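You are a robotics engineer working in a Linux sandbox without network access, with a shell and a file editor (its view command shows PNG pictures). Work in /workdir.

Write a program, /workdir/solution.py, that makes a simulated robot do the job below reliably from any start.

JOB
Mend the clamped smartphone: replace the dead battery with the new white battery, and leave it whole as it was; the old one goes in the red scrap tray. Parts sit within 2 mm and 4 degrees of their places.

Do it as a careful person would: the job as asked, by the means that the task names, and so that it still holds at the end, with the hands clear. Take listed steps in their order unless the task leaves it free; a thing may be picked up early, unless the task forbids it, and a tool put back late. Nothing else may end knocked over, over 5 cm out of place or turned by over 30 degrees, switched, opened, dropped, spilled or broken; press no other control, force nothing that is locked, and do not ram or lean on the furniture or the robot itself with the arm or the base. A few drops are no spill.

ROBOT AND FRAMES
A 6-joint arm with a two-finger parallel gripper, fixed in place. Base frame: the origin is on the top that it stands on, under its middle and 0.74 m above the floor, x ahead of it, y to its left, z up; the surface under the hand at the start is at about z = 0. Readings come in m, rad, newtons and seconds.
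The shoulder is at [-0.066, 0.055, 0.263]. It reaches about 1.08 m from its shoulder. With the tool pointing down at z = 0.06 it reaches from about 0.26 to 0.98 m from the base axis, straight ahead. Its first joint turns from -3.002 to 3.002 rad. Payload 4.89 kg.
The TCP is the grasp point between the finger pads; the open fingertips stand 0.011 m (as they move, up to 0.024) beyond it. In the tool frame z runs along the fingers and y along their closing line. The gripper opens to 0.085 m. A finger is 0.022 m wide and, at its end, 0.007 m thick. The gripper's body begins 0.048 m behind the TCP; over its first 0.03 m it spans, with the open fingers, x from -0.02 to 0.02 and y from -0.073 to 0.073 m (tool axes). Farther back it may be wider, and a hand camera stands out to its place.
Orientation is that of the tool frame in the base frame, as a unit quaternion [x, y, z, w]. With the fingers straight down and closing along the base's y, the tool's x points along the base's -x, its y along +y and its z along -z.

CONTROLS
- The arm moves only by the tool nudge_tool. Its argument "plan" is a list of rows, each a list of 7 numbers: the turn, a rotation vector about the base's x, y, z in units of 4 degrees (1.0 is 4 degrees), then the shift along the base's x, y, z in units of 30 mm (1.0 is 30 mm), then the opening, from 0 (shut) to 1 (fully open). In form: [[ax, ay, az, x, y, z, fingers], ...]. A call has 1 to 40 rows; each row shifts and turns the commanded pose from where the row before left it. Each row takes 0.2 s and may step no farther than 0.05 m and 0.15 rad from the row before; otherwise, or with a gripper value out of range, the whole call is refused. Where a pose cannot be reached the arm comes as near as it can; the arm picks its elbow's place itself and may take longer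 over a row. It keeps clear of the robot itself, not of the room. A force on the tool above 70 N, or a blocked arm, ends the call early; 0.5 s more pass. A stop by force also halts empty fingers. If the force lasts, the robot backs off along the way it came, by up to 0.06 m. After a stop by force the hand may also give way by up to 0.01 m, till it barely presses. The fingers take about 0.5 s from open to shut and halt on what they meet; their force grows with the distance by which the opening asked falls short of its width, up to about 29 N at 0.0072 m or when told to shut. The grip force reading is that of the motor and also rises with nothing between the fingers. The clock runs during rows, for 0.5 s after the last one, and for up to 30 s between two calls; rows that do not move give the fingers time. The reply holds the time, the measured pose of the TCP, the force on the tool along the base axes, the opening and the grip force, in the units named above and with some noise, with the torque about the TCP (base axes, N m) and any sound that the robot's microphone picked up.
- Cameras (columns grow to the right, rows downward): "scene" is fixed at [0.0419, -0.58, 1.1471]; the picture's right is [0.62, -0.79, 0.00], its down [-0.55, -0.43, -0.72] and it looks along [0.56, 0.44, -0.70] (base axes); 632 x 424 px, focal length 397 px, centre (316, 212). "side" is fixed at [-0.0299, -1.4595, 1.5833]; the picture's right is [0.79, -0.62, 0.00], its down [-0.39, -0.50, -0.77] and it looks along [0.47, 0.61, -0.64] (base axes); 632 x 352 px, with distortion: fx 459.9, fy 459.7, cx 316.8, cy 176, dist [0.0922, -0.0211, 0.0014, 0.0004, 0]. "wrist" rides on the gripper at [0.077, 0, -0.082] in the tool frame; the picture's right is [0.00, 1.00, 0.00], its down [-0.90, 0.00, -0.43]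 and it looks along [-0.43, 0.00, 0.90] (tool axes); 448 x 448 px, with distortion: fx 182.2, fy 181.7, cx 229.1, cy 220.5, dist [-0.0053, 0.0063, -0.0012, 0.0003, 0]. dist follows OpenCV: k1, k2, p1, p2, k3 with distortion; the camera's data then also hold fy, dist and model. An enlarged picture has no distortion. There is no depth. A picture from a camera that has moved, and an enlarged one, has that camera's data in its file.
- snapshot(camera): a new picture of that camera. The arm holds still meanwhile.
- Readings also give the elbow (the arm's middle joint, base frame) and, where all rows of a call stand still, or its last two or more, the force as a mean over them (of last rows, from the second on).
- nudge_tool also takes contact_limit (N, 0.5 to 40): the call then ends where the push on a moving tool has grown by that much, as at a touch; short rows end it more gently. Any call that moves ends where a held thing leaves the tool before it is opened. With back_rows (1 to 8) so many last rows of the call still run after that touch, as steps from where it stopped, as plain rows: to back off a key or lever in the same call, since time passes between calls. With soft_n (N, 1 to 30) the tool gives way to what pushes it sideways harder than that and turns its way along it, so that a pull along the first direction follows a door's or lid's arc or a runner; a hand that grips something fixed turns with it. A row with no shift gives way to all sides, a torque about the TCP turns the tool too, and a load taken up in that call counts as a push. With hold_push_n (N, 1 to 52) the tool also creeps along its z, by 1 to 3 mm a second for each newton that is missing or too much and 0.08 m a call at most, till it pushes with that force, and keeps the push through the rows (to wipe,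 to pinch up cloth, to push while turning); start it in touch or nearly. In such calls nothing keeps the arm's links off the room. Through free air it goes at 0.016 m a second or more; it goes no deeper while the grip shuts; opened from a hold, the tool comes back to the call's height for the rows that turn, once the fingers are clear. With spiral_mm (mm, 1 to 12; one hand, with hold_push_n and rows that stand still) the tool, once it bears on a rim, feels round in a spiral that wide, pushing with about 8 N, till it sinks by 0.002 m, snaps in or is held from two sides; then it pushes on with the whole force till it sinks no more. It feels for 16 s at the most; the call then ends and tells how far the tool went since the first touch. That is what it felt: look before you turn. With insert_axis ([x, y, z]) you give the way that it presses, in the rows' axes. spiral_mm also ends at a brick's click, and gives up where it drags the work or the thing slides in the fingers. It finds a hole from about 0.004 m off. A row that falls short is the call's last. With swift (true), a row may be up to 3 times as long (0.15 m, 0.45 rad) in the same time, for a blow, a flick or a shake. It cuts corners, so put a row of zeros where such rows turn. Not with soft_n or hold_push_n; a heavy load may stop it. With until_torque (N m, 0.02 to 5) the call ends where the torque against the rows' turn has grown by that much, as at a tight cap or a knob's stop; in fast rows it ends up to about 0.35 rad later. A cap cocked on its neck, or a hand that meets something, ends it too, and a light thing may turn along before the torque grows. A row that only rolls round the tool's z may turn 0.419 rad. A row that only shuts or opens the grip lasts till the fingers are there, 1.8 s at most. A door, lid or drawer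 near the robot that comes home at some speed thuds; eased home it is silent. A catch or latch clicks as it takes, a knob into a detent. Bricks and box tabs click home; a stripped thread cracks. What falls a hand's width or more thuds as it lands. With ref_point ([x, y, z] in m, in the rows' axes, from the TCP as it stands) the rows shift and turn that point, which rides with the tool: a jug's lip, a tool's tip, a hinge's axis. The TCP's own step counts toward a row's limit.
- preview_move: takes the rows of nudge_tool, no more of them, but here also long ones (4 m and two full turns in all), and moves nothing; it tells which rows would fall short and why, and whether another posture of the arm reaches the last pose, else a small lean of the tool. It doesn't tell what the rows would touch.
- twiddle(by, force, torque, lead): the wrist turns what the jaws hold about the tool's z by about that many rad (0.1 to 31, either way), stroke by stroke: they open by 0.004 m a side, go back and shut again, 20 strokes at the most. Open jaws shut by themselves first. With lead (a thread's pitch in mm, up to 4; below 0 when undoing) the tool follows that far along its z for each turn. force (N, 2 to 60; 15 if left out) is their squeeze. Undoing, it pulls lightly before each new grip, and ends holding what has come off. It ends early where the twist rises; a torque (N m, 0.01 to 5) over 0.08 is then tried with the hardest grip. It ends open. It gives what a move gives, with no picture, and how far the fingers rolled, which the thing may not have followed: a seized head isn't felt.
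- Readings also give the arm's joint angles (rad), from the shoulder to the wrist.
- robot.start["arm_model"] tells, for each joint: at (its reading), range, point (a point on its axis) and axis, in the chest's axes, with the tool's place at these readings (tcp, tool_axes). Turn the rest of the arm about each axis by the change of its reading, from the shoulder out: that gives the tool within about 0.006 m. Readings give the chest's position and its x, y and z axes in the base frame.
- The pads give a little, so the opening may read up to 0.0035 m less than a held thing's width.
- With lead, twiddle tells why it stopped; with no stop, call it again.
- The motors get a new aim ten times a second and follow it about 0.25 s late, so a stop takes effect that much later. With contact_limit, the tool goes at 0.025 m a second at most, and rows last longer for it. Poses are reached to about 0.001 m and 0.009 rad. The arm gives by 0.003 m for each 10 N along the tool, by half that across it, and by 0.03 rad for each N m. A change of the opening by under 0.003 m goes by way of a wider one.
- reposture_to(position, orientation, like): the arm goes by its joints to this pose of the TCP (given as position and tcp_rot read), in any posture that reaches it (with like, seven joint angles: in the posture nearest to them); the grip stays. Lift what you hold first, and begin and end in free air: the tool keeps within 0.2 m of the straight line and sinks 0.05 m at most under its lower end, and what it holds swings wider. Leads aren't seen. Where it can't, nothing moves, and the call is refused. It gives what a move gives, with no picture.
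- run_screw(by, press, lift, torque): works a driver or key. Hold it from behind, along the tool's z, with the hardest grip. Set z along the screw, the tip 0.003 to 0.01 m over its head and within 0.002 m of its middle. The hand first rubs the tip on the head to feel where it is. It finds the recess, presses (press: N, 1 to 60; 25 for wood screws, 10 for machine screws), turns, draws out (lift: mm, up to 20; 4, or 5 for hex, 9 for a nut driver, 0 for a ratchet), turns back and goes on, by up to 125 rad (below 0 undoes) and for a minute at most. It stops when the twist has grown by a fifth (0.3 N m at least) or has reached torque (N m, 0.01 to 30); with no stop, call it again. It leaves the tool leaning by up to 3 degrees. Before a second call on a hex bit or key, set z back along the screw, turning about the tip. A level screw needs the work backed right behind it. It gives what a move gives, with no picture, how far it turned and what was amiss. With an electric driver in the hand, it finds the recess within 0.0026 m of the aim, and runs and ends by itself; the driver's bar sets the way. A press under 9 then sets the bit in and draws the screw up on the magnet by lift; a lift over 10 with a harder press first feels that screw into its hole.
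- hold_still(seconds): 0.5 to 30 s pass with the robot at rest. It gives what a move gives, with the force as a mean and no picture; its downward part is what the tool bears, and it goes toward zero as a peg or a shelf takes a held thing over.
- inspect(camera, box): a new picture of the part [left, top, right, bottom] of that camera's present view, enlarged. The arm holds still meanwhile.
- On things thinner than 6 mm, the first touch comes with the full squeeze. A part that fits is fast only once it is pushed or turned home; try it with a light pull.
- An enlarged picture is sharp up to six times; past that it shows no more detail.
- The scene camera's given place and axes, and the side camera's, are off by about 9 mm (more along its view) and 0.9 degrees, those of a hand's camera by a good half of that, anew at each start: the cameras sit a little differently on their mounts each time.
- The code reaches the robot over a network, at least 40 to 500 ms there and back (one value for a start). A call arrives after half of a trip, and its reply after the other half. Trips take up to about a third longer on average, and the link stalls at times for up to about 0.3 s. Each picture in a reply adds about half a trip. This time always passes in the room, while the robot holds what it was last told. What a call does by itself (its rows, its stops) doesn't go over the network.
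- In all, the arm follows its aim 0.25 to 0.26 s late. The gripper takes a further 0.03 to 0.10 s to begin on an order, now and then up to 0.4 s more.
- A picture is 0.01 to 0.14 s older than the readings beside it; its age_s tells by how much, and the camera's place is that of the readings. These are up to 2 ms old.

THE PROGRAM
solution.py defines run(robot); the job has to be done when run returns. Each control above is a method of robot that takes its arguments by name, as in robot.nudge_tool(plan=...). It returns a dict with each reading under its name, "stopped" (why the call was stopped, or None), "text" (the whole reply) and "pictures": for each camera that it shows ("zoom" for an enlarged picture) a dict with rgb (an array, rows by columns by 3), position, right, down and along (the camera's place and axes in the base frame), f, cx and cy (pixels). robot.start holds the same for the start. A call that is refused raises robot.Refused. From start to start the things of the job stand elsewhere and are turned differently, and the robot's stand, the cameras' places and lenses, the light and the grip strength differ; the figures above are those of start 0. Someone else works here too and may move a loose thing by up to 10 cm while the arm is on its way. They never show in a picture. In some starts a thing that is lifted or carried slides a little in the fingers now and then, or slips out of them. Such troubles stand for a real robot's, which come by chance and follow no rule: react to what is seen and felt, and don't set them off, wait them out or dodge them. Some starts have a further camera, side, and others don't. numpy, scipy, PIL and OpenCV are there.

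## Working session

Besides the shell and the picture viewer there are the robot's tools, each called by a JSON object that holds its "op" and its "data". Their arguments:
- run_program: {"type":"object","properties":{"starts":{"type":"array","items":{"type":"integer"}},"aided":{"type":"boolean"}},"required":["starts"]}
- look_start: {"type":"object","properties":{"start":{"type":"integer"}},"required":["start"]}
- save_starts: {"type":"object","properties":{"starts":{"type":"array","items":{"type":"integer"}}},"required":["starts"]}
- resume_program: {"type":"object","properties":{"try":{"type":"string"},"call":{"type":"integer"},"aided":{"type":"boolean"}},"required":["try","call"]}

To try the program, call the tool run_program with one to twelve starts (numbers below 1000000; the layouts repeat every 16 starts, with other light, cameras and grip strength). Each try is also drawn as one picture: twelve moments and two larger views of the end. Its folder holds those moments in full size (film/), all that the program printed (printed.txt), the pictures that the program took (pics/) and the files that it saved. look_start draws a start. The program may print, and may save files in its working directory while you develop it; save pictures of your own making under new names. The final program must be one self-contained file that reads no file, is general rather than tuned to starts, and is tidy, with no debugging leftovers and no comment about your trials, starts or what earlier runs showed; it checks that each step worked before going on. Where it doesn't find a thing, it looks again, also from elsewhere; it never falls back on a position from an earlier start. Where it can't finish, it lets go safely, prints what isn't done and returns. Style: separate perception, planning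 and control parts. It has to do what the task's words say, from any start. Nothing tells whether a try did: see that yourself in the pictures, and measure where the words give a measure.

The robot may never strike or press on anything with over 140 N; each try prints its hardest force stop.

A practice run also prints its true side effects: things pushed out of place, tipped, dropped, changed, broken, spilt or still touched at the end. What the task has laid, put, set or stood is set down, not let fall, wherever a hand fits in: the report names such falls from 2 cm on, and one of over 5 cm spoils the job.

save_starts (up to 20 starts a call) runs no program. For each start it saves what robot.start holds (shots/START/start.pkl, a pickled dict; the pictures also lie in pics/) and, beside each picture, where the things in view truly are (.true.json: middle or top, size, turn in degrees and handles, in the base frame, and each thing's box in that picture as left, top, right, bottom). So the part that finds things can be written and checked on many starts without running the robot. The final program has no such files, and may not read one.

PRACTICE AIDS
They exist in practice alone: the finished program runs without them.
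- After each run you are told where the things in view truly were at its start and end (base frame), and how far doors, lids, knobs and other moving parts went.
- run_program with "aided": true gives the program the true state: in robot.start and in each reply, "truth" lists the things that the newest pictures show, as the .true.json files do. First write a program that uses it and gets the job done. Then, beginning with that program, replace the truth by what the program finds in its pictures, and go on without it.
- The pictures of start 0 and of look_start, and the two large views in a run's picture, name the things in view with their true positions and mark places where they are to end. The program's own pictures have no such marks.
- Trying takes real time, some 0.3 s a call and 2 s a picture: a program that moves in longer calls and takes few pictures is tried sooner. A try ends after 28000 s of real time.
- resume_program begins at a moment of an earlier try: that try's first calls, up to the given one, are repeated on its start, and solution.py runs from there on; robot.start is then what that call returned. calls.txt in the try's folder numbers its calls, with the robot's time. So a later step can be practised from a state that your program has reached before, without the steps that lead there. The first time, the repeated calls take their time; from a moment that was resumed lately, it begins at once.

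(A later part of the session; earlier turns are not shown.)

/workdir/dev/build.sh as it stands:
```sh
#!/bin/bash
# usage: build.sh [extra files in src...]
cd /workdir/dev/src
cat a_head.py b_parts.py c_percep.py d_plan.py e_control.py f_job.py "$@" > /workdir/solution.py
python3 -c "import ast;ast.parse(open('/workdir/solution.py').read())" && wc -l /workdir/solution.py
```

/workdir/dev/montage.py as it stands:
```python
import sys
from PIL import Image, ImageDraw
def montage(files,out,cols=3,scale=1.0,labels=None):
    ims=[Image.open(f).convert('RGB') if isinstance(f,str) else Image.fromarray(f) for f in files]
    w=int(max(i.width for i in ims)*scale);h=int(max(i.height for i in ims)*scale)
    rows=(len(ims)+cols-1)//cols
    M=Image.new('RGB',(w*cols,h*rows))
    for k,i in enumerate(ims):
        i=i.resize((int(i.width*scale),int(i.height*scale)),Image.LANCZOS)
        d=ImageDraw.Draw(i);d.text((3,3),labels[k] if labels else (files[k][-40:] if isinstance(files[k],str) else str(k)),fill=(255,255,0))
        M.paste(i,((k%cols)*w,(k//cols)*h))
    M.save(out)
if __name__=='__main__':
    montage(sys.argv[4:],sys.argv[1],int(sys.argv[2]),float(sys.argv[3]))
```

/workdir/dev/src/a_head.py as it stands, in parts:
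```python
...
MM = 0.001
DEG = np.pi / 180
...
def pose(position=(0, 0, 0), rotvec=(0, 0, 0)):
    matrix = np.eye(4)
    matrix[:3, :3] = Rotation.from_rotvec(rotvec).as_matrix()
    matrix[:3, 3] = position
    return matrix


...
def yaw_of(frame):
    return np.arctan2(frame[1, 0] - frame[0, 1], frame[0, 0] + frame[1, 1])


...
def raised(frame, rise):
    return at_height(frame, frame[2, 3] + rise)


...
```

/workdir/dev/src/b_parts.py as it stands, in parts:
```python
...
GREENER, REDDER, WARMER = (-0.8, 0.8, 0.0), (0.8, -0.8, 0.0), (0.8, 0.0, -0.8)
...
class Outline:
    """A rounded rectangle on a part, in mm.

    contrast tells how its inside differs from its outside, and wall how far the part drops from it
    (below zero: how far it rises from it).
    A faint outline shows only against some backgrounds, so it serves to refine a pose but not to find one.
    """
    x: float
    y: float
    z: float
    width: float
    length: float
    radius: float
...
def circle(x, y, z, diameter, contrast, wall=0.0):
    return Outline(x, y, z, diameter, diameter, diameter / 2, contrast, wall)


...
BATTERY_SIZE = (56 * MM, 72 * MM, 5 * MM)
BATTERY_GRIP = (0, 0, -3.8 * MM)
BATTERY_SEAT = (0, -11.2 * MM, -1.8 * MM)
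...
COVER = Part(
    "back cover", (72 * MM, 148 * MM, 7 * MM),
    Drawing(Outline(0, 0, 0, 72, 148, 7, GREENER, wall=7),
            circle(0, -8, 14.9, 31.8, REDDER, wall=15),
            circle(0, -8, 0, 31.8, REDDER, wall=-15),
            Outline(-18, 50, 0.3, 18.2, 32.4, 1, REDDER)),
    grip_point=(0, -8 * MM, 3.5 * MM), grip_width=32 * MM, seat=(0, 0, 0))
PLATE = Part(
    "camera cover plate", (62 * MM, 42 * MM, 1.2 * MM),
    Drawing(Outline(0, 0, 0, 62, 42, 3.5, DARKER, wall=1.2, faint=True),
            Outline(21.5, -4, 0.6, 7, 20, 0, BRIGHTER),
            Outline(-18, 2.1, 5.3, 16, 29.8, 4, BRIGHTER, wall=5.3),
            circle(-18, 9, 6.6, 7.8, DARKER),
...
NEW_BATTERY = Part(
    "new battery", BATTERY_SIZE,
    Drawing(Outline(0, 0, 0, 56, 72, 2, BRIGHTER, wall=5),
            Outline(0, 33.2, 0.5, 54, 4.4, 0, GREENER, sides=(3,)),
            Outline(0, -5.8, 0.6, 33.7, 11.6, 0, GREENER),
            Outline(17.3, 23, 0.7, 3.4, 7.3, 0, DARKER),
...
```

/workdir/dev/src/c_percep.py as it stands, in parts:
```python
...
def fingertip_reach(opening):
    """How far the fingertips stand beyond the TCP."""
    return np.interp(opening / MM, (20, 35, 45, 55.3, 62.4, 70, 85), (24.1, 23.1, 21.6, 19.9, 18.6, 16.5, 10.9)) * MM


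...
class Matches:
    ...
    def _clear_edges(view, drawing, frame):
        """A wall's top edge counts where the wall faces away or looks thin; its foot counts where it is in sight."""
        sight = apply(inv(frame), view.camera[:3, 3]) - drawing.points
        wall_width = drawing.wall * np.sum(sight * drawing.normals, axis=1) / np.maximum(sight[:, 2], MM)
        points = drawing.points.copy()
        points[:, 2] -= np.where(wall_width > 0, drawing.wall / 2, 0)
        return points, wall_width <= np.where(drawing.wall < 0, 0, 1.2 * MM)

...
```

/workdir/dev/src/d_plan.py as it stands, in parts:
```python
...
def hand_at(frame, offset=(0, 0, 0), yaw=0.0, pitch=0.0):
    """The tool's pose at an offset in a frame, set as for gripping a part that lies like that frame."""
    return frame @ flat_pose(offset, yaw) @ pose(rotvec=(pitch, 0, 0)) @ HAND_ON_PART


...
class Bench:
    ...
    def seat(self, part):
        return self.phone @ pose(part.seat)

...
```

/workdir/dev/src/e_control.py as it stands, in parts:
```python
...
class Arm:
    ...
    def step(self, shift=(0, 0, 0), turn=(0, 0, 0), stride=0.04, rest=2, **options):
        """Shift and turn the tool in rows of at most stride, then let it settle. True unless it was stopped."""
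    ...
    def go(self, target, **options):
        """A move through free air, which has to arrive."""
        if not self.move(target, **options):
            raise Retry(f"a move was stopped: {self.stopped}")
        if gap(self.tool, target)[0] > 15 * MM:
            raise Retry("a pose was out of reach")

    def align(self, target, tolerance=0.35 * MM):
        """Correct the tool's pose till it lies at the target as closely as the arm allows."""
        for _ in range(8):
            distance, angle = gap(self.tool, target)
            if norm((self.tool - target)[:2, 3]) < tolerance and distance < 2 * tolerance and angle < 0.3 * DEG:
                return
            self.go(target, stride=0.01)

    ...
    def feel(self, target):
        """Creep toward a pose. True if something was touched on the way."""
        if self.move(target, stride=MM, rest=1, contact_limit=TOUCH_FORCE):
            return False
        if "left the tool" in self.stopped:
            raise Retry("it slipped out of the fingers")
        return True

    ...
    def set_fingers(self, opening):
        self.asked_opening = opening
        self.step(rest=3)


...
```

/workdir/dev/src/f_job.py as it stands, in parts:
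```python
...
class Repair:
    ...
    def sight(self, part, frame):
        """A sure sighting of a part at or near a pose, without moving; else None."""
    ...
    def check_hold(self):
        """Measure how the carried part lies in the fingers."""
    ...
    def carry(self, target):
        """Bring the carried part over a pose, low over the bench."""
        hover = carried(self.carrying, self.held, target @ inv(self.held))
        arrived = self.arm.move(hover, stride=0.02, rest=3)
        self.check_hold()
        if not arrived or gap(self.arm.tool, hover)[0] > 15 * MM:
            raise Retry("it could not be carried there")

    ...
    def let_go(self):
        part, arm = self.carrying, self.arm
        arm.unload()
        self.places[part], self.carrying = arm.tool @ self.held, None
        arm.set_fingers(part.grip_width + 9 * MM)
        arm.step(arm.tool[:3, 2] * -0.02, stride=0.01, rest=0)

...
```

```bash
cd /workdir/dev/src; python3 - <<'E'
s=open('b_parts.py').read()
s=s.replace("BATTERY_GRIP = (0, 0, -3.8 * MM)","BATTERY_GRIP = (0, 0, -3.3 * MM)")
s=s.replace("            circle(0, -8, 0, 31.8, REDDER, wall=-15),\n","")
s=s.replace("and wall how far the part drops from it\n    (below zero: how far it rises from it).","and wall how far the part drops around it.")
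open('b_parts.py','w').write(s)
s=open('c_percep.py').read()
s=s.replace('''        """A wall's top edge counts where the wall faces away or looks thin; its foot counts where it is in sight."""''','''        """An edge whose side wall faces the camera counts only where that wall looks thin."""''')
s=s.replace("wall_width <= np.where(drawing.wall < 0, 0, 1.2 * MM)","wall_width < 1.2 * MM")
open('c_percep.py','w').write(s)
E
cat > x1.py <<'E'
def _seat(self, part):
    arm=self.arm; seat=self.bench.seat(part)
    self.carry(seat)
    up={NEW_BATTERY:7.5*MM,PLATE:4*MM,COVER:8*MM}[part]
    offs=[(0.8,0),(-0.8,0),(0,0.8),(0,-0.8),(1.4,0),(-1.4,0),(0,1.4),(0,-1.4),(2,0),(-2,0),(0,2),(0,-2),(0,0)]
    for o in offs:
        aim=seat@pose((o[0]*MM,o[1]*MM,0))
        arm.align(raised(aim, up) @ inv(self.held)); a0=inv(seat)@arm.tool@self.held
        arm.sounds.clear()
        arm.feel(raised(aim, -3*MM) @ inv(self.held)); a1=inv(seat)@arm.tool@self.held
        for i in range(6):
            if 'snap' in arm.sounds: break
            arm.step((0,0,-0.6*MM),rest=3)
            if arm.force[2]>4.5: break
        F=arm.force; snd=list(arm.sounds)
        self.check_hold(); a2=inv(seat)@arm.tool@self.held
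        print('EXP',part.name,o,'hover',a0[:2,3]*1000,round(yaw_of(a0)/DEG,2),'touch',a1[:3,3]*1000,'end',a2[:3,3]*1000,a2[:2,2]/DEG,'F',F,snd)
        if o!=(0,0):
            arm.step((0,0,up-a2[2,3]+MM),stride=0.003); self.check_hold()
    self.let_go()
    if part is NEW_BATTERY:
        arm.set_fingers(0.02)
        top=hand_at(seat,(0,0,fingertip_reach(0.02)))
        arm.go(raised(top,4*MM),stride=0.005); arm.feel(raised(top,-3*MM))
        arm.step((0,0,0.03),stride=0.005)
    self.fast.add(part)
Repair.seat=_seat
_is=Repair.is_seated
Repair.is_seated=lambda s,p: (_is(s,p) or p in s.fast)
E
/workdir/dev/build.sh z_debug.py x1.py
```

```text
1006 /workdir/solution.py
```

{"op": "run_program", "data": {"starts": [1,3], "aided": true}}

```text
start 1: the program ran to its end; ended at 912 s after 687 calls; force stops 0; side effects: none; picture: runs/017_start1/film.png
truly, at the start (base frame, m): white battery middle [0.555, 0.198, 0.017], turned 34.0 degrees; camera cover plate middle [0.404, 0.228, 0.032], turned 0.0 degrees; green back cover middle [0.404, 0.18, 0.036], turned 0.0 degrees; red scrap tray top [0.703, 0.288, 0.003], turned -2.0 degrees; leaflet middle [0.336, 0.409, 0.133], turned 8.0 degrees; amber tape roll middle [-0.016, 0.475, 0.01], turned 0.0 degrees
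truly, at the end (base frame, m): white battery middle [0.404, 0.175, 0.028], turned 0.0 degrees; camera cover plate middle [0.404, 0.228, 0.032], turned 0.0 degrees; green back cover middle [0.404, 0.18, 0.036], turned 0.0 degrees; dead battery middle [0.704, 0.287, 0.007], turned -2.0 degrees; red scrap tray top [0.703, 0.288, 0.003], turned -2.0 degrees; battery rest middle [0.559, 0.193, 0.007], turned 34.0 degrees; leaflet middle [0.336, 0.409, 0.133], turned 8.0 degrees; red scrap tray middle [0.703, 0.288, 0.012], turned -2.0 degrees
0.0311  stopped in row 6: the force on the tool changed by as much a
    sight back cover: v146 q 0.91 [-2.09 -0.29 37.  ] yaw 0.23 tilt [-0.11 -0.15] TRUE [0.402, 0.18, 0.041] 0.0 tilt 0
    held [ 0.21  0.62 -1.18] [-1.44  0.67  0.05]
EXP back cover (-2, 0) hover [-2.19  0.26] 0.16 touch [-2.39 -0.34  5.  ] end [-2.05 -0.36  4.97] [-0.18  0.01] F [-1.76 -0.37  6.05] []
    sight back cover: v147 q 0.93 [-2.17  0.03 39.16] yaw 0.23 tilt [-0.   -0.09] TRUE [0.402, 0.18, 0.043] 0.0 tilt 0
    held [ 0.23  0.57 -1.15] [-1.37  0.74  0.06]
      [865.0] [ 0.19 -6.04 59.5 ] yaw 0.22 tilt [0.73 1.38] F [ 1.  -0.8 -0.2] T [0.0, -0.04, -0.02] o 0.0311  stopped in row 8: the force on the tool changed by as much a
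    sight back cover: v148 q 0.95 [-0.17  0.97 33.11] yaw 0.10 tilt [-0.34  1.5 ] TRUE [0.404, 0.181, 0.038] 0.0 tilt 1
    held [ 0.2   0.21 -1.11] [0.12 0.74 0.11]
EXP back cover (0, 2) hover [0.74 2.09] 0.16 touch [-0.06  1.39  1.85] end [-0.17  0.9   1.09] [-0.34  1.66] F [ 0.4  -3.51  5.17] []
    sight back cover: v149 q 0.93 [-0.5   1.1  39.41] yaw 0.32 tilt [-0.16  1.57] TRUE [0.404, 0.181, 0.044] 0.0 tilt 2
    held [ 0.42  0.25 -1.11] [ 0.27  0.92 -0.01]
      [884.9] [ 0.29 -9.04 59.6 ] yaw -0.10 tilt [ 1.13 -0.16] F [0.9 1.5 0.1] T [0.0, -0.04, 0.03] o 0.0311  stopped in row 8: the force on the tool changed by as much a
    sight back cover: v150 q 0.96 [ 0.21 -1.36 33.69] yaw -0.07 tilt [-0.6  -1.84] TRUE [0.404, 0.179, 0.038] 0.0 tilt 2
    held [ 0.56  1.03 -1.46] [-1.5   1.43  0.17]
EXP back cover (0, -2) hover [-0.22 -2.33] -0.09 touch [-0.21 -1.33  1.9 ] end [ 0.22 -1.44  1.67] [-0.62 -1.66] F [-1.45  4.81  6.08] []
    sight back cover: v151 q 0.95 [-0.42 -2.06 38.94] yaw -0.17 tilt [-0.25 -2.01] TRUE [0.404, 0.178, 0.043] 0.0 tilt 2
    held [ 0.55  1.11 -1.48] [-1.84  1.35  0.07]
      [905.0] [ 0.09 -7.34 57.7 ] yaw 0.06 tilt [0.81 1.78] F [ 0.6 -1.4 -1.8] T [-0.02, -0.14, -0.03] o 0.0311 ['snap'] stopped in row 10: the force on the tool changed by as much 
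    sight back cover: v152 q 0.99 [-0.15 -0.27 32.36] yaw 0.02 tilt [-0.83 -0.24] TRUE [0.404, 0.18, 0.036] 0.0 tilt 0
    held [ 0.6   1.04 -1.43] [-1.94  1.62  0.2 ]
EXP back cover (0, 0) hover [-0.08 -0.7 ] 0.16 touch [-0.21 -0.42  0.38] end [-0.14 -0.31  0.35] [-0.81 -0.16] F [ 0.6 -1.4 -1.8] ['snap']
  locate back cover t=909.0 cpu=29
    sight back cover: v153 q 0.93 [ 0.11 -0.1  31.97] yaw 0.16 tilt [-0.16 -0.16] TRUE [0.404, 0.18, 0.036] 0.0 tilt 0
Done: fit the back cover

start 3: the program ran to its end; ended at 1786 s after 1045 calls; force stops 0; side effects: none; picture: runs/017_start3/film.png
truly, at the start (base frame, m): white battery middle [0.476, 0.334, 0.017], turned -4.0 degrees; camera cover plate middle [0.354, 0.328, 0.032], turned 0.0 degrees; green back cover middle [0.354, 0.28, 0.036], turned 0.0 degrees; red scrap tray top [0.625, 0.219, 0.003], turned 2.0 degrees; leaflet middle [0.428, 0.526, 0.133], turned -3.0 degrees; battery rest middle [0.476, 0.328, 0.007], turned -4.0 degrees
truly, at the end (base frame, m): white battery middle [0.354, 0.275, 0.028], turned 0.0 degrees; camera cover plate middle [0.354, 0.328, 0.032], turned 0.0 degrees; green back cover middle [0.354, 0.28, 0.036], turned 0.0 degrees; dead battery middle [0.624, 0.217, 0.007], turned 2.0 degrees; red scrap tray top [0.625, 0.219, 0.003], turned 2.0 degrees; battery rest middle [0.476, 0.328, 0.007], turned -4.0 degrees; leaflet middle [0.428, 0.526, 0.133], turned -3.0 degrees; red scrap tray middle [0.625, 0.219, 0.012], turned 2.0 degrees
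topped in row 5: the force on the tool changed by as much a
    sight back cover: v195 q 0.94 [-0.35 -0.03 35.36] yaw -0.04 tilt [ 0.26 -0.76] TRUE [0.354, 0.28, 0.039] 0.0 tilt 1
    held [ 0.42  0.99 -0.46] [-3.36  0.5  -0.08]
EXP back cover (-2, 0) hover [-2.08  0.03] 0.22 touch [-1.68  0.13  6.1 ] end [-0.37 -0.03  3.36] [ 0.31 -0.77] F [2.97 0.31 1.01] []
    sight back cover: v196 q 0.97 [-0.61 -0.31 39.46] yaw -0.02 tilt [ 0.28 -0.57] TRUE [0.353, 0.28, 0.043] 0.0 tilt 1
    held [ 0.56  0.88 -0.38] [-3.24  0.76  0.02]
      [1735.2] [ 0.08 -6.59 60.4 ] yaw -0.11 tilt [0.73 3.32] F [ 0.2 -2.8 -0.4] T [-0.13, -0.02, -0.04] o 0.0308  stopped in row 8: the force on the tool changed by as much a
    sight back cover: v197 q 0.89 [-0.3  -0.12 33.4 ] yaw -0.16 tilt [-0.87  0.26] TRUE [0.354, 0.28, 0.037] 0.0 tilt 1
    held [ 0.9   1.32 -0.74] [-2.91  1.36  0.1 ]
EXP back cover (0, 2) hover [0.19 1.73] 0.03 touch [-0.45  0.49  1.97] end [-0.29 -0.16  1.39] [-0.88  0.33] F [-0.04 -4.42  5.01] []
    sight back cover: v198 q 0.97 [-0.29  1.99 38.71] yaw 0.09 tilt [0.17 0.3 ] TRUE [0.354, 0.282, 0.043] 0.0 tilt 1
    held [ 0.48  0.48 -0.15] [-2.78  0.6  -0.06]
      [1759.5] [ 0.58 -8.39 60.1 ] yaw -0.11 tilt [0.41 2.83] F [0.  1.2 1.2] T [0.02, 0.02, 0.0] o 0.0308 ['snap'] stopped in row 9: the force on the tool changed by as much a
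    sight back cover: v199 q 1.00 [ 0.18 -0.69 33.84] yaw 0.04 tilt [-0.56 -1.56] TRUE [0.354, 0.279, 0.038] 0.0 tilt 1
    held [ 0.66  1.02 -0.35] [-4.42  0.93 -0.01]
EXP back cover (0, -2) hover [ 0.1 -1.7] -0.04 touch [ 0.2  -0.9   1.44] end [ 0.18 -0.68  1.85] [-0.53 -1.58] F [0.  1.2 1.2] ['snap']
    sight back cover: v200 q 0.99 [ 0.38 -1.35 40.44] yaw 0.07 tilt [-0.08 -1.92] TRUE [0.354, 0.278, 0.045] 0.0 tilt 2
    held [ 0.53  0.94 -0.29] [-4.38  0.69 -0.07]
      [1770.9] [ 0.08 -7.29 58.6 ] yaw -0.03 tilt [0.49 3.89] F [ 0.8 -0.2 -2.1] T [0.01, -0.08, -0.01] o 0.0308 ['snap'] stopped in row 11: the force on the tool changed by as much 
    sight back cover: v201 q 0.99 [-0.25 -0.1  32.01] yaw -0.02 tilt [-0.57 -0.08] TRUE [0.354, 0.28, 0.036] 0.0 tilt 0
    held [ 0.59  0.85 -0.2 ] [-3.93  1.    0.02]
EXP back cover (0, 0) hover [ 0.37 -0.07] 0.05 touch [-0.36 -0.01  0.15] end [-0.27 -0.12  0.  ] [-0.52 -0.04] F [ 0.8 -0.2 -2.1] ['snap']
  locate back cover t=1782.1 cpu=34
    sight back cover: v202 q 0.93 [-0.01 -0.18 32.1 ] yaw 0.00 tilt [-0.11 -0.17] TRUE [0.354, 0.28, 0.036] 0.0 tilt 0
Done: fit the back cover
```

```bash
cd /workdir; grep -h -E "^EXP|calib|trying|Stopped|Done" runs/017_start1/printed.txt runs/018_start3/printed.txt | cut -c1-200
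```

```text
  calib 7 mount [ -1.75  -0.5  -15.55] [ 0.34  0.55 -0.2 ] phone [404.02 180.04  32.  ] -0.06 misfit 0.094 TRUE [0.404, 0.18, 0.036] 0.0 tilt 0
Done: take off the back cover
Done: take off the camera cover plate
Done: put the dead battery in the scrap tray
new battery: the fingers did not close on it; trying again
new battery: it is no longer where it was; trying again
EXP new battery (0.8, 0) hover [0.77 0.02] -0.0 touch [0.82 0.12 3.79] end [ 1.04 -0.32  2.98] [-0.02 -0.07] F [-1.98  0.3   6.42] []
EXP new battery (-0.8, 0) hover [-0.74 -0.08] 0.04 touch [-0.74  0.52  2.96] end [-0.88  0.45  2.83] [ 0.03 -0.06] F [-1.24 -0.08  6.47] []
EXP new battery (0, 0.8) hover [-0.26  1.02] -0.01 touch [0.44 0.62 3.17] end [0.24 0.84 3.05] [ 0.02 -0.04] F [-1.07 -0.88  6.49] []
EXP new battery (0, -0.8) hover [-0.61 -0.94] 0.06 touch [ 0.59 -0.54  2.91] end [ 0.56 -0.65  2.84] [-0.08 -0.11] F [0.49 2.   5.48] []
EXP new battery (1.4, 0) hover [1.56 0.25] 0.05 touch [1.96 0.75 4.61] end [2.23 0.75 4.52] [-0.72  0.01] F [-1.63  0.1   5.97] []
EXP new battery (-1.4, 0) hover [-1.28  0.05] -0.02 touch [-0.26 -0.65  3.11] end [-0.16 -0.57  3.06] [0.02 0.3 ] F [-3.04 -2.53  7.1 ] []
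EXP new battery (0, 1.4) hover [0.17 1.38] 0.07 touch [-0.21  1.05  2.92] end [0.12 1.58 2.91] [ 0.02 -0.22] F [-1.81 -0.71  5.92] []
EXP new battery (0, -1.4) hover [-1.02 -1.24] -0.0 touch [ 0.48 -0.64  3.4 ] end [ 0.65 -0.75  2.71] [ 0.02 -0.06] F [0.6  2.04 5.7 ] []
EXP new battery (2, 0) hover [ 2.13 -0.07] 0.08 touch [1.92 0.33 4.94] end [1.08 0.62 2.74] [ 0.02 -0.26] F [-5.09 -0.54  4.8 ] []
EXP new battery (-2, 0) hover [-2.32 -0.05] 0.08 touch [-2.12 -0.05  4.69] end [-0.98  0.03  2.83] [ 0.11 -0.01] F [ 3.61 -0.28  5.64] []
EXP new battery (0, 2) hover [0.7  1.96] 0.08 touch [-0.7   2.16  2.91] end [-0.67  2.04  2.85] [ 0.03 -0.09] F [-1.23 -0.44  6.07] []
EXP new battery (0, -2) hover [ 0.12 -1.47] 0.26 touch [ 1.05 -2.09  4.75] end [ 0.66 -2.01  3.94] [-0.07  2.04] F [-0.63  0.86  4.59] []
EXP new battery (0, 0) hover [0.05 0.27] -0.26 touch [-0.65  0.27  3.13] end [-0.62  0.3   3.  ] [-0.03 -0.14] F [-1.55 -0.11  6.23] []
Done: fit the new battery
EXP camera cover plate (0.8, 0) hover [0.74 0.08] 0.06 touch [0.31 0.14 0.05] end [0.31 0.11 0.11] [-1.08  0.17] F [-1.5 -0.9 -1.1] ['snap']
EXP camera cover plate (-0.8, 0) hover [-1.06  0.1 ] -0.04 touch [-0.66 -0.33  0.56] end [-0.39 -0.03  0.03] [-0.05 -0.23] F [ 3.11 -0.02 -0.1 ] ['snap']
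EXP camera cover plate (0, 0.8) hover [-0.26  0.95] -0.01 touch [0.11 0.35 0.68] end [-0.08 -0.09 -0.06] [-0.2   0.23] F [ 0.22 -0.96  0.43] ['snap']
EXP camera cover plate (0, -0.8) hover [-0.01 -0.17] -0.15 touch [-0.2  -0.21 -0.36] end [-0.23 -0.49 -0.12] [0.94 0.13] F [-0.1  0.7 -0.4] ['snap']
EXP camera cover plate (1.4, 0) hover [1.11 0.6 ] -0.25 touch [ 0.25  0.28 -0.26] end [ 0.24  0.18 -0.03] [-0.32 -0.21] F [-1.6 -1.2 -0.7] ['snap']
EXP camera cover plate (-1.4, 0) hover [-1.52 -0.1 ] 0.18 touch [-1.32  0.02  1.08] end [-0.59 -0.35  0.14] [-0.24  0.19] F [ 2.59 -0.01  0.42] ['snap']
EXP camera cover plate (0, 1.4) hover [-0.31  1.52] -0.1 touch [-0.08  0.22 -0.42] end [-0.03  0.1  -0.33] [-0.6  -0.03] F [ 0.4 -3.1 -0.2] ['snap']
EXP camera cover plate (0, -1.4) hover [-0.01 -1.18] 0.06 touch [-0.11 -0.71  0.58] end [-0.2   0.05 -0.18] [-0.03  0.06] F [-0.09  2.74  0.49] ['snap']
EXP camera cover plate (2, 0) hover [ 1.96 -0.1 ] 0.05 touch [ 2.96 -0.37  0.82] end [0.54 0.06 0.13] [-1.58 -0.13] F [-1.48  0.57  1.97] ['snap']
EXP camera cover plate (-2, 0) hover [-1.78 -0.32] -0.23 touch [-0.96 -0.1   0.32] end [-1.02 -0.54  0.79] [0.51 0.15] F [ 2.3  0.4 -0.4] ['snap']
EXP camera cover plate (0, 2) hover [0.02 1.83] 0.17 touch [ 0.2   0.65 -0.08] end [0.13 0.04 0.57] [ 0.04 -0.09] F [ 1.6 -4.  -0.6] ['snap']
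EXP camera cover plate (0, -2) hover [-0.34 -1.22] 0.21 touch [-0.09 -1.07  0.64] end [-0.19 -1.94  1.48] [ 1.05 -1.38] F [ 0.3  2.1 -2.3] ['snap']
EXP camera cover plate (0, 0) hover [ 0.26 -0.35] 0.07 touch [ 0.09 -0.24 -0.04] end [ 0.04 -0.38  0.22] [0.73 0.18] F [-0.1  1.  -1.6] ['snap']
Done: fit the camera cover plate
EXP back cover (0.8, 0) hover [ 0.91 -0.24] -0.08 touch [0.97 0.93 4.3 ] end [ 0.65 -0.72  2.44] [-0.56 -0.63] F [-2.62 -2.73  1.74] []
back cover: it cannot be seen in the fingers; trying again
EXP back cover (0.8, 0) hover [ 1.12 -0.09] -0.07 touch [1.12 0.01 4.  ] end [ 0.09 -0.56  0.85] [ 0.02 -0.59] F [-5.37 -2.85  1.74] ['snap']
EXP back cover (-0.8, 0) hover [-0.6   0.71] 0.13 touch [-0.53 -0.09  3.  ] end [-0.54 -0.66  3.78] [-0.54 -1.01] F [ 3.  -0.3 -0.9] ['snap']
EXP back cover (0, 0.8) hover [0.13 1.11] -0.09 touch [0.53 1.01 3.95] end [ 0.55 -0.59  2.25] [ 0.29 -0.75] F [-2.8  -3.71  5.15] []
EXP back cover (0, -0.8) hover [ 0.09 -0.73] -0.01 touch [ 0.65 -0.79  3.66] end [ 0.67 -0.85  1.39] [-0.37 -1.55] F [-1.74  2.93  3.04] []
EXP back cover (1.4, 0) hover [1.77 0.18] -0.11 touch [1.87 1.78 5.54] end [1.85 2.01 5.35] [0.03 0.03] F [ 0.1 -0.5 -0.5] ['snap']
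EXP back cover (-1.4, 0) hover [-1.46  0.08] -0.06 touch [-0.82 -0.08  4.27] end [-0.63 -1.02  4.39] [-2.   -1.07] F [ 3.22 -0.14  3.8 ] []
EXP back cover (0, 1.4) hover [0.12 1.51] 0.13 touch [0.42 1.31 6.28] end [0.72 2.94 5.13] [2.2  0.99] F [ 0.61 -1.54  5.83] []
EXP back cover (0, -1.4) hover [-0.03 -1.45] -0.07 touch [ 0.07 -0.57  1.13] end [-0.07 -0.59  0.42] [-0.51 -0.67] F [-0.08  3.24  2.09] ['snap']
EXP back cover (2, 0) hover [ 2.58 -0.86] -0.22 touch [ 2.84 -0.26  4.79] end [3.14 0.68 4.48] [ 1.37 -0.25] F [-0.61 -1.34  5.47] []
EXP back cover (-2, 0) hover [-2.19  0.26] 0.16 touch [-2.39 -0.34  5.  ] end [-2.05 -0.36  4.97] [-0.18  0.01] F [-1.76 -0.37  6.05] []
EXP back cover (0, 2) hover [0.74 2.09] 0.16 touch [-0.06  1.39  1.85] end [-0.17  0.9   1.09] [-0.34  1.66] F [ 0.4  -3.51  5.17] []
EXP back cover (0, -2) hover [-0.22 -2.33] -0.09 touch [-0.21 -1.33  1.9 ] end [ 0.22 -1.44  1.67] [-0.62 -1.66] F [-1.45  4.81  6.08] []
EXP back cover (0, 0) hover [-0.08 -0.7 ] 0.16 touch [-0.21 -0.42  0.38] end [-0.14 -0.31  0.35] [-0.81 -0.16] F [ 0.6 -1.4 -1.8] ['snap']
Done: fit the back covergrep: runs/018_start3/printed.txt: No such file or directory
```

```bash
cd /workdir; sed -n '/locate new/,/EXP new battery (-0.8/p' runs/017_start1/printed.txt | cut -c1-180 | head -60; echo ......; sed -n '/EXP back cover (0.8/,/EXP back cover (-1.4/p' runs/017_start1/printed.txt | grep -E "snap|pop|EXP|NONE|trying|search" | cut -c1-170;  grep -h -E "^EXP|calib|trying|Stopped|Done" runs/017_start3/printed.txt | cut -c1-170
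```

```text
  locate new battery t=159.8 cpu=7
    search v35 new battery n4 r0.25: q 0.86 [155.54  12.07  19.84] yaw 33.89 tilt [-0.14  0.67]
    sight new battery: v36 q 1.00 [154.99  13.44  18.96] yaw 34.18 tilt [0.27 0.05] TRUE [0.555, 0.198, 0.017] 34.0 tilt 0
    spots v37 [array([ 218., -100.]), array([290., -28.]), array([ 214., -200.])]
  pick new battery t=169.4 cpu=9
    sight new battery: v38 q 0.97 [154.82  13.45  18.88] yaw 34.12 tilt [ 0.05 -0.09] TRUE [0.555, 0.198, 0.017] 34.0 tilt 0
new battery: the fingers did not close on it; trying again
  recover  t=189.4 cpu=9
  locate new battery t=192.8 cpu=9
    search v39 new battery n3 r0.02: q 0.34 [160.58   5.73  39.16] yaw 123.64 tilt [-3.53 -0.38]
    sight new battery: NONE
    search v40 new battery n4 r0.14: q 0.53 [179.58  30.63   1.14] yaw 32.35 tilt [13.61 12.99]
    search v41 new battery n3 r0.02: q 0.99 [177.1   28.11  16.33] yaw 34.29 tilt [19.92 13.44]
    sight new battery: v42 q 0.99 [177.1   28.11  16.33] yaw 34.29 tilt [19.92 13.44] TRUE [0.577, 0.212, 0.014] 34.0 tilt 25
    spots v43 [array([ 214., -100.]), array([286., -28.]), array([ 214., -204.])]
  pick new battery t=204.8 cpu=12
    search v44 new battery n3 r0.02: q 0.26 [175.09   2.22  33.07] yaw 124.37 tilt [18.34 13.75]
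    sight new battery: NONE
new battery: it is no longer where it was; trying again
  recover  t=209.8 cpu=13
  locate new battery t=212.0 cpu=13
    search v45 new battery n3 r0.02: q 0.25 [160.47  29.29   8.69] yaw -144.25 tilt [20.19  9.77]
    sight new battery: NONE
    search v46 new battery n4 r0.14: q 0.78 [171.68 100.49   4.6 ] yaw 51.80 tilt [1.25 0.2 ]
    sight new battery: v47 q 0.98 [171.31 100.39   4.41] yaw 51.53 tilt [0.53 0.02] TRUE [0.571, 0.284, 0.003] 51.0 tilt 0
    spots v48 [array([ 218., -100.]), array([290., -28.]), array([ 218., -204.])]
  pick new battery t=223.4 cpu=14
    sight new battery: v49 q 0.97 [171.21 100.31   4.86] yaw 51.34 tilt [ 0.21 -0.16] TRUE [0.571, 0.284, 0.003] 51.0 tilt 0
    sight new battery: v50 q 0.92 [169.97  99.86  46.12] yaw 51.15 tilt [ 0.33 -0.07] TRUE [0.57, 0.283, 0.044] 51.0 tilt 0
    held [ 0.02 15.43  0.83] [-0.18 -0.22  0.16]
    sight new battery: v51 q 0.92 [  1.98 -11.67  45.88] yaw -0.01 tilt [-0.42 -0.12] TRUE [0.406, 0.174, 0.044] 0.0 tilt 0
    held [ 0.03 15.37  0.91] [-0.17 -0.    0.22]
      [251.9] [ 0.78  4.26 51.4 ] yaw 0.22 tilt [-0.24  0.08] F [-0.1  0.  -1. ] T [0.0, 0.0, -0.02] o 0.055  stopped in row 8: the force on the tool changed by as much a
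    sight new battery: v52 q 0.96 [  1.04 -11.49  33.16] yaw 0.00 tilt [-0.02 -0.16] TRUE [0.405, 0.174, 0.031] 0.0 tilt 0
    held [ 0.05 15.4   0.83] [-0.07  0.02  0.19]
EXP new battery (0.8, 0) hover [0.77 0.02] -0.0 touch [0.82 0.12 3.79] end [ 1.04 -0.32  2.98] [-0.02 -0.07] F [-1.98  0.3   6.42] []
    sight new battery: v53 q 0.99 [  1.27 -11.54  36.12] yaw 0.03 tilt [-0.15 -0.07] TRUE [0.405, 0.174, 0.034] 0.0 tilt 0
    held [ 0.07 15.43  0.78] [-0.04  0.03  0.19]
      [262.5] [-0.72  4.76 50.4 ] yaw 0.22 tilt [-0.08  0.08] F [1.  0.  1.2] T [0.05, 0.04, 0.0] o 0.055  stopped in row 6: the force on the tool changed by as much a
    sight new battery: v54 q 0.94 [ -0.86 -10.72  33.01] yaw 0.04 tilt [ 0.03 -0.14] TRUE [0.403, 0.175, 0.031] 0.0 tilt 0
    held [ 0.04 15.43  0.79] [-0.06 -0.03  0.16]
EXP new battery (-0.8, 0) hover [-0.74 -0.08] 0.04 touch [-0.74  0.52  2.96] end [-0.88  0.45  2.83] [ 0.03 -0.06] F [-1.24 -0.08  6.47] []
  locate new battery t=452.0 cpu=17
    sight new battery: v77 q 0.99 [  0.2  -10.49  28.8 ] yaw -0.05 tilt [-0.38 -1.08] TRUE [0.404, 0.175, 0.028] 0.0 tilt 0
Done: fit the new battery
  locate camera cover plate t=454.7 cpu=17
    sight camera cover plate: v78 q 0.91 [   2.66 -146.75    1.48] yaw -0.33 tilt [-0.06 -0.03] TRUE [0.407, 0.033, 0.004] 0.0 tilt 0
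    spots v79 [array([  -2., -212.]), array([222., -84.]), array([ 218., -184.])]
  pick camera cover plate t=459.4 cpu=17
    sight camera cover plate: v80 q 0.99 [   2.95 -147.      1.24] yaw -0.26 tilt [ 0.02 -0.04] TRUE [0.407, 0.033, 0.004] 0.0 tilt 0
    sight camera cover plate: v81 q 0.97 [   3.11 -147.47   43.07] yaw -0.35 tilt [-0.42  0.11] TRUE [0.407, 0.032, 0.045] 0.0 tilt 0
    held [0.3  0.36 0.56] [ 0.6   0.68 -0.16]
    sight camera cover plate: v82 q 1.00 [-0.07 47.23 41.86] yaw 0.09 tilt [ 0.14 -0.  ] TRUE [0.404, 0.227, 0.044] 0.0 tilt 0
    held [0.24 0.54 0.3 ] [ 0.5   0.45 -0.16]
      [481.0] [-17.37  50.74  55.9 ] yaw -0.10 tilt [ 0.65 -0.32] F [-1.5 -0.9 -1.1] T [-0.02, 0.01, -0.01] o 0.0149 ['snap'] stopped in row 7: the force on the tool changed by as 
    sight camera cover plate: v83 q 1.00 [ 0.31 48.16 30.51] yaw -0.91 tilt [-1.08  0.06] TRUE [0.404, 0.228, 0.033] 0.0 tilt 0
    held [0.76 0.28 0.62] [0.48 1.73 0.82]
EXP camera cover plate (0.8, 0) hover [0.74 0.08] 0.06 touch [0.31 0.14 0.05] end [0.31 0.11 0.11] [-1.08  0.17] F [-1.5 -0.9 -1.1] ['snap']
      [482.7] [-15.87  51.04  61.2 ] yaw -0.10 tilt [ 0.57 -0.41] F [ 0.16 -0.05  0.08] T [0.02, 0.05, 0.0] o 0.0149 ['pop'] 
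    sight camera cover plate: v84 q 0.94 [ 1.87 48.9  35.36] yaw -0.02 tilt [-0.23  0.15] TRUE [0.406, 0.228, 0.038] 0.0 tilt 0
......
EXP back cover (0.8, 0) hover [ 0.91 -0.24] -0.08 touch [0.97 0.93 4.3 ] end [ 0.65 -0.72  2.44] [-0.56 -0.63] F [-2.62 -2.73  1.74] []
    search v118 back cover n3 r0.02: q 0.69 [ 1.42 -1.55 41.89] yaw -0.32 tilt [-2.92 -1.85]
    sight back cover: NONE
back cover: it cannot be seen in the fingers; trying again
      [723.2] [ 0.29 -7.44 57.8 ] yaw -0.10 tilt [ 0.49 -0.  ] F [-5.37 -2.85  1.74] T [-0.04, -0.1, -0.07] o 0.0311 ['snap'] 
EXP back cover (0.8, 0) hover [ 1.12 -0.09] -0.07 touch [1.12 0.01 4.  ] end [ 0.09 -0.56  0.85] [ 0.02 -0.59] F [-5.37 -2.85  1.74] ['snap']
      [725.1] [ 0.79 -7.14 66.4 ] yaw -0.02 tilt [ 0.49 -0.16] F [-0.02 -0.03 -0.13] T [0.0, -0.04, -0.02] o 0.0311 ['pop'] 
      [737.2] [-0.31 -7.64 60.7 ] yaw -0.02 tilt [ 0.4  -0.08] F [ 3.  -0.3 -0.9] T [-0.01, -0.07, 0.01] o 0.0311 ['snap'] stopped in row 8: the force on the tool changed
EXP back cover (-0.8, 0) hover [-0.6   0.71] 0.13 touch [-0.53 -0.09  3.  ] end [-0.54 -0.66  3.78] [-0.54 -1.01] F [ 3.  -0.3 -0.9] ['snap']
    search v129 back cover n3 r0.02: q 0.85 [ 0.52 -0.58 34.25] yaw -0.13 tilt [ 0.36 -0.77]
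EXP back cover (0, 0.8) hover [0.13 1.11] -0.09 touch [0.53 1.01 3.95] end [ 0.55 -0.59  2.25] [ 0.29 -0.75] F [-2.8  -3.71  5.15] []
      [753.4] [ 1.19 -5.84 63.3 ] yaw -0.10 tilt [0.97 0.32] F [-0.15  0.1  -0.54] T [-0.01, -0.02, 0.01] o 0.0311 ['pop'] 
EXP back cover (0, -0.8) hover [ 0.09 -0.73] -0.01 touch [ 0.65 -0.79  3.66] end [ 0.67 -0.85  1.39] [-0.37 -1.55] F [-1.74  2.93  3.04] []
      [777.9] [ 2.29 -5.14 62.8 ] yaw -0.10 tilt [0.89 0.73] F [ 0.1 -0.5 -0.5] T [-0.01, -0.01, -0.03] o 0.0311 ['snap'] stopped in row 6: the force on the tool changed 
EXP back cover (1.4, 0) hover [1.77 0.18] -0.11 touch [1.87 1.78 5.54] end [1.85 2.01 5.35] [0.03 0.03] F [ 0.1 -0.5 -0.5] ['snap']
    search v136 back cover n3 r0.02: q 0.81 [-0.66 -0.95 36.4 ] yaw -0.20 tilt [-1.96 -1.22]
EXP back cover (-1.4, 0) hover [-1.46  0.08] -0.06 touch [-0.82 -0.08  4.27] end [-0.63 -1.02  4.39] [-2.   -1.07] F [ 3.22 -0.14  3.8 ] []
  calib 7 mount [ 0.49  1.35 -6.78] [ 0.36 -0.17 -0.34] phone [353.93 279.99  32.  ] -0.05 misfit 0.105 TRUE [0.354, 0.28, 0.036] 0.0 tilt 0
Done: take off the back cover
Done: take off the camera cover plate
dead battery: the tray is no longer where it was; trying again
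Done: put the dead battery in the scrap tray
EXP new battery (0.8, 0) hover [ 1.32 -0.74] 0.11 touch [-0.08  0.46  0.94] end [ 0.35  0.44 -0.22] [-0.03 -0.19] F [-2.48  3.53  1.74] ['snap']
EXP new battery (-0.8, 0) hover [-2.08 -0.39] -0.03 touch [-1.18 -0.99  4.48] end [-0.45  0.58 -0.17] [ 0.03 -0.22] F [ 2.25 -0.25 -1.06] ['snap']
EXP new battery (0, 0.8) hover [0.22 0.84] -0.05 touch [0.6  0.92 0.2 ] end [ 0.64  1.13 -0.1 ] [-0.06 -0.16] F [-1.8 -2.2  0.6] ['snap']
EXP new battery (0, -0.8) hover [-0.03 -0.6 ] -0.09 touch [-0.13 -0.4   1.69] end [ 0.06  0.27 -0.17] [-0.07 -0.22] F [ 0.15  2.25 -0.4 ] ['snap']
EXP new battery (1.4, 0) hover [1.24 0.28] 0.02 touch [1.14 0.18 4.15] end [ 0.44  0.45 -0.14] [-0.07 -0.18] F [-2.58  1.14  0.25] ['snap']
EXP new battery (-1.4, 0) hover [-1.89 -0.23] 0.01 touch [-1.79  0.28  4.78] end [-0.98  0.5   0.73] [-0.29  0.02] F [ 5.7  -0.02  0.93] []
EXP new battery (0, 1.4) hover [0.09 1.84] 0.0 touch [ 0.27  0.61 -0.03] end [ 0.32  0.83 -0.33] [-0.  -0.1] F [-1.1 -2.5  0.4] ['snap']
EXP new battery (0, -1.4) hover [-0.16 -1.08] -0.03 touch [-0.86 -0.18  1.17] end [-0.51  0.51 -0.31] [ 0.02 -0.17] F [0.72 0.8  0.89] ['snap']
EXP new battery (2, 0) hover [ 2.13 -1.26] -0.09 touch [ 3.13 -1.16  5.11] end [ 3.34 -1.15  4.87] [-0.32  0.02] F [0.65 1.44 4.94] []
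EXP new battery (-2, 0) hover [-1.97 -0.07] -0.1 touch [-2.12 -0.47  4.9 ] end [-2.38  0.55  4.9 ] [0.42 0.02] F [-0.38 -0.32  5.96] []
EXP new battery (0, 2) hover [0.52 1.55] -0.09 touch [-0.87  1.05  2.09] end [-0.82  1.62 -0.53] [-0.   -0.23] F [ 0.72 -2.06  1.67] ['snap']
EXP new battery (0, -2) hover [-0.62 -2.52] -0.25 touch [ 0.33 -1.87  5.12] end [-0.15 -1.22  4.35] [-0.01  0.65] F [-0.02  0.1   5.9 ] []
EXP new battery (0, 0) hover [0.22 0.42] -0.36 touch [-0.5   0.74  0.81] end [-0.63  0.29 -0.51] [-0.19 -0.16] F [0.78 0.71 2.01] ['snap']
Done: fit the new battery
EXP camera cover plate (0.8, 0) hover [0.22 0.11] -0.02 touch [-0.25  0.31  0.04] end [-0.25  0.11  0.27] [-0.44 -0.13] F [-1.8 -0.8 -0.6] ['snap']
EXP camera cover plate (-0.8, 0) hover [-0.59  0.11] -0.15 touch [-1.19 -0.29  0.99] end [-0.47  0.36 -0.09] [-0.83 -0.37] F [ 3.27 -2.2  -0.59] ['snap']
EXP camera cover plate (0, 0.8) hover [0.21 1.04] 0.24 touch [-0.22  0.22 -0.03] end [-0.2   0.24 -0.04] [-1.15 -0.23] F [-0.9 -1.6 -1. ] ['snap']
EXP camera cover plate (0, -0.8) hover [-0.65 -0.49] -0.03 touch [-0.18  0.15 -0.1 ] end [-0.17  0.13  0.04] [-0.61 -0.07] F [-1.  -0.3 -1.8] ['snap']
EXP camera cover plate (1.4, 0) hover [0.28 0.45] 0.03 touch [ 0.97 -0.38  0.8 ] end [ 0.66 -0.19  0.3 ] [-1.5  -0.12] F [-3.73  0.64  2.03] ['snap']
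EXP camera cover plate (-1.4, 0) hover [-1.49  0.25] 0.01 touch [ 0.01  0.15 -0.13] end [ 0.03  0.18 -0.27] [-0.73 -0.2 ] F [ 1.1  0.2 -0.9] ['snap']
EXP camera cover plate (0, 1.4) hover [-0.    0.48] 0.29 touch [-0.31  1.66  1.06] end [-0.04  1.16  0.22] [-0.58 -0.15] F [ 0.06 -2.8   0.84] ['snap']
EXP camera cover plate (0, -1.4) hover [ 0.54 -0.79] 0.13 touch [-0.28 -1.07  0.62] end [-0.33 -1.39  0.98] [-0.03 -0.51] F [ 0.7  2.  -0.9] ['snap']
EXP camera cover plate (2, 0) hover [1.9  0.33] 0.15 touch [2.5  0.33 1.84] end [1.27 0.7  0.82] [-0.03  0.15] F [-4.72 -1.23  3.4 ] ['snap']
EXP camera cover plate (-2, 0) hover [-2.05  0.16] -0.01 touch [-0.98 -0.04  0.62] end [-0.93  0.05  0.49] [-0.63 -0.22] F [ 4.   1.6 -1.1] ['snap']
EXP camera cover plate (0, 2) hover [-0.41  2.42] -0.05 touch [0.16 0.95 0.04] end [0.15 0.85 0.29] [-0.69 -0.07] F [-0.1 -1.5 -1.5] ['snap']
EXP camera cover plate (0, -2) hover [-0.84 -2.06] 0.07 touch [ 0.6  -2.3   1.56] end [ 1.25 -2.91  1.02] [-0.71  0.05] F [0.28 1.15 4.89] []
EXP camera cover plate (0, 0) hover [0.   0.15] -0.06 touch [-0.19 -0.26  0.48] end [-0.13  0.11 -0.01] [-0.61 -0.29] F [-0.5  2.5 -0.8] ['snap']
Done: fit the camera cover plate
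EXP back cover (0.8, 0) hover [ 1.6  -0.53] 0.19 touch [ 1.54 -0.33  5.01] end [ 0.4  -0.96  3.85] [-0.77 -0.26] F [-1.39  0.44  2.41] []
EXP back cover (-0.8, 0) hover [-0.75  0.76] 0.43 touch [ 0.22 -0.88  0.79] end [ 0.25 -0.14  0.47] [ 0.54 -0.14] F [-2.5 -0.1 -0.6] ['snap']
EXP back cover (0, 0.8) hover [-0.08  1.03] -0.0 touch [ 0.22  0.46 -0.15] end [ 0.13 -0.23  0.4 ] [-0.42 -0.22] F [-0.4 -4.9 -3. ] ['snap']
EXP back cover (0, -0.8) hover [ 0.21 -0.57] 0.09 touch [ 0.03  0.39 -0.1 ] end [-0.09 -0.26  0.45] [-0.72 -0.41] F [-0.1  1.4 -0.1] ['snap']
EXP back cover (1.4, 0) hover [1.44 0.47] -0.15 touch [0.69 0.4  3.98] end [ 1.12 -0.64  4.92] [-1.11 -1.03] F [-3.1  -2.17  3.68] []
back cover: it cannot be seen in the fingers; trying again
EXP back cover (0.8, 0) hover [ 1.09 -0.92] 0.28 touch [-0.04  0.02  0.73] end [ 0.14  0.2  -0.02] [-0.34 -0.08] F [-2.26  2.94  0.42] ['snap']
EXP back cover (-0.8, 0) hover [-1.37 -0.03] 0.32 touch [ 0.02 -0.05  0.21] end [ 0.02 -0.26  0.33] [-0.34 -0.14] F [-1.8 -1.4 -1.6] ['snap']
EXP back cover (0, 0.8) hover [0.37 0.63] 0.23 touch [1.77 0.33 5.25] end [ 0.18 -0.58  2.87] [-0.48 -0.29] F [-3.62  0.63  0.2 ] []
EXP back cover (0, -0.8) hover [-0.2  -0.45] 0.07 touch [-0.68 -0.33  5.75] end [-0.38 -0.49  2.99] [-0.25 -0.34] F [ 2.36 -1.5   0.15] []
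EXP back cover (1.4, 0) hover [1.73 0.1 ] -0.1 touch [ 2.75 -0.6   4.99] end [ 2.51 -0.72  5.53] [-0.14 -1.32] F [ 0.79 -2.32  6.12] []
back cover: it cannot be seen in the fingers; trying again
EXP back cover (0.8, 0) hover [0.97 1.41] 0.02 touch [ 0.48 -0.    2.64] end [-0.08 -0.08  0.35] [-0.38 -0.21] F [-1.64  1.79  0.59] ['snap']
EXP back cover (-0.8, 0) hover [-0.74  0.25] 0.04 touch [-0.17  0.35 -0.21] end [-0.16 -0.35  0.22] [-0.5  -0.25] F [ 0.6  1.5 -0.3] ['snap']
EXP back cover (0, 0.8) hover [0.3  1.06] 0.05 touch [-0.37 -0.04  2.33] end [ 0.46 -0.47  3.3 ] [-0.53 -0.16] F [-2.55 -5.55  6.57] []
back cover: it cannot be seen in the fingers; trying again
EXP back cover (0.8, 0) hover [0.81 0.17] -0.31 touch [ 0.   -0.03  0.83] end [-0.32 -0.13  0.35] [-0.76 -0.17] F [-0.83  2.28  1.38] ['snap']
EXP back cover (-0.8, 0) hover [-1.01 -0.34] -0.09 touch [-0.71 -0.23  4.27] end [-0.12 -0.1   0.36] [-0.63 -0.27] F [ 2.73  2.09 -0.57] ['snap']
EXP back cover (0, 0.8) hover [-0.74  0.95] 0.17 touch [0.12 0.43 3.93] end [ 0.59 -0.16  4.32] [ 0.19 -0.41] F [-0.72 -2.34  4.98] []
back cover: it cannot be seen in the fingers; trying again
EXP back cover (0.8, 0) hover [1.33 1.09] 0.03 touch [0.65 1.19 3.59] end [ 0.05 -0.07  0.34] [-0.45 -0.18] F [-1.8  -0.26 -0.65] ['snap']
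EXP back cover (-0.8, 0) hover [-1.87  0.07] -0.01 touch [ 0.13  0.39 -0.15] end [ 0.16 -0.39  0.39] [-0.68 -0.17] F [ 1.3 -0.2 -1. ] ['snap']
EXP back cover (0, 0.8) hover [ 0.17 -0.16] 0.02 touch [0.17 0.64 1.19] end [-0.12 -0.39  0.21] [-0.6  -0.24] F [-3.83 -2.32  0.81] ['snap']
EXP back cover (0, -0.8) hover [-0.08 -0.98] 0.04 touch [-0.44 -0.74  2.46] end [-0.06 -0.79  1.49] [-0.35 -1.36] F [-0.25  1.14  5.15] []
EXP back cover (1.4, 0) hover [1.79 0.27] 0.08 touch [ 1.16 -0.93  4.15] end [ 0.29 -0.32  1.48] [-0.01 -1.15] F [-2.41  0.48  2.49] []
EXP back cover (-1.4, 0) hover [-1.36  0.1 ] 0.07 touch [-0.57 -0.41  1.47] end [-0.16 -0.19  0.19] [-0.57 -0.14] F [ 1.51  0.2  -1.08] ['snap']
EXP back cover (0, 1.4) hover [-0.88  2.3 ] 0.17 touch [-0.48  2.    6.08] end [-0.22  3.33  4.89] [1.5 0.8] F [-1.03 -0.52  6.13] []
EXP back cover (0, -1.4) hover [-0.13 -1.44] 0.18 touch [ 1.18 -1.32  3.95] end [ 0.36 -1.3   1.97] [-0.07 -1.76] F [-4.28  2.73  5.7 ] []
EXP back cover (2, 0) hover [2.28 0.55] -0.12 touch [2.45 0.99 4.97] end [0.84 0.02 3.67] [ 0.77 -0.91] F [-4.53  0.26  3.11] []
EXP back cover (-2, 0) hover [-2.08  0.03] 0.22 touch [-1.68  0.13  6.1 ] end [-0.37 -0.03  3.36] [ 0.31 -0.77] F [2.97 0.31 1.01] []
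EXP back cover (0, 2) hover [0.19 1.73] 0.03 touch [-0.45  0.49  1.97] end [-0.29 -0.16  1.39] [-0.88  0.33] F [-0.04 -4.42  5.01] []
EXP back cover (0, -2) hover [ 0.1 -1.7] -0.04 touch [ 0.2  -0.9   1.44] end [ 0.18 -0.68  1.85] [-0.53 -1.58] F [0.  1.2 1.2] ['snap']
EXP back cover (0, 0) hover [ 0.37 -0.07] 0.05 touch [-0.36 -0.01  0.15] end [-0.27 -0.12  0.  ] [-0.52 -0.04] F [ 0.8 -0.2 -2.1] ['snap']
Done: fit the back cover
```

```bash
cd /workdir; sed -i "s|def rundir(run): .*|def rundir(run): a,_,b=str(run).partition('_'); return glob.glob(f'/workdir/runs/{int(a):03d}_start{b or chr(42)}')[0]|" dev/sv.py; grep -B3 "tray is no longer" runs/017_start3/printed.txt | cut -c1-170; grep -B2 "cannot be seen" runs/017_start3/printed.txt | grep search| cut -c1-170; python3 dev/sv.py 17_1 38 39 42 44 46 118; cp /tmp/m.png /tmp/m1.png; python3 dev/sv.py 17_3 $(grep -B3 "tray is no longer" runs/017_start3/printed.txt | grep -o "search v[0-9]*" | cut -c9-) $(grep -B2 "cannot be seen" runs/017_start3/printed.txt | grep -o "search v[0-9]*" | cut -c9- | head -3)
```

```text
    held [ 0.32 -0.4  -0.22] [0.39 0.17 0.3 ]
    search v29 scrap tray n3 r0.02: q 0.63 [270.7  -61.52  23.4 ] yaw -177.82 tilt [0. 0.]
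    sight scrap tray: NONE
dead battery: the tray is no longer where it was; trying again
    search v122 back cover n3 r0.02: q 0.71 [ 0.93 -0.74 38.23] yaw -0.30 tilt [-2.19 -0.97]
    search v140 back cover n3 r0.02: q 0.69 [ 1.84 -0.67 39.51] yaw -0.40 tilt [-1.61 -1.56]
    search v154 back cover n3 r0.02: q 0.69 [ 0.24 -0.84 40.61] yaw -0.44 tilt [-1.74 -1.54]
    search v168 back cover n3 r0.02: q 0.67 [-0.88 -0.68 40.18] yaw -0.43 tilt [-4.75  0.39]
```

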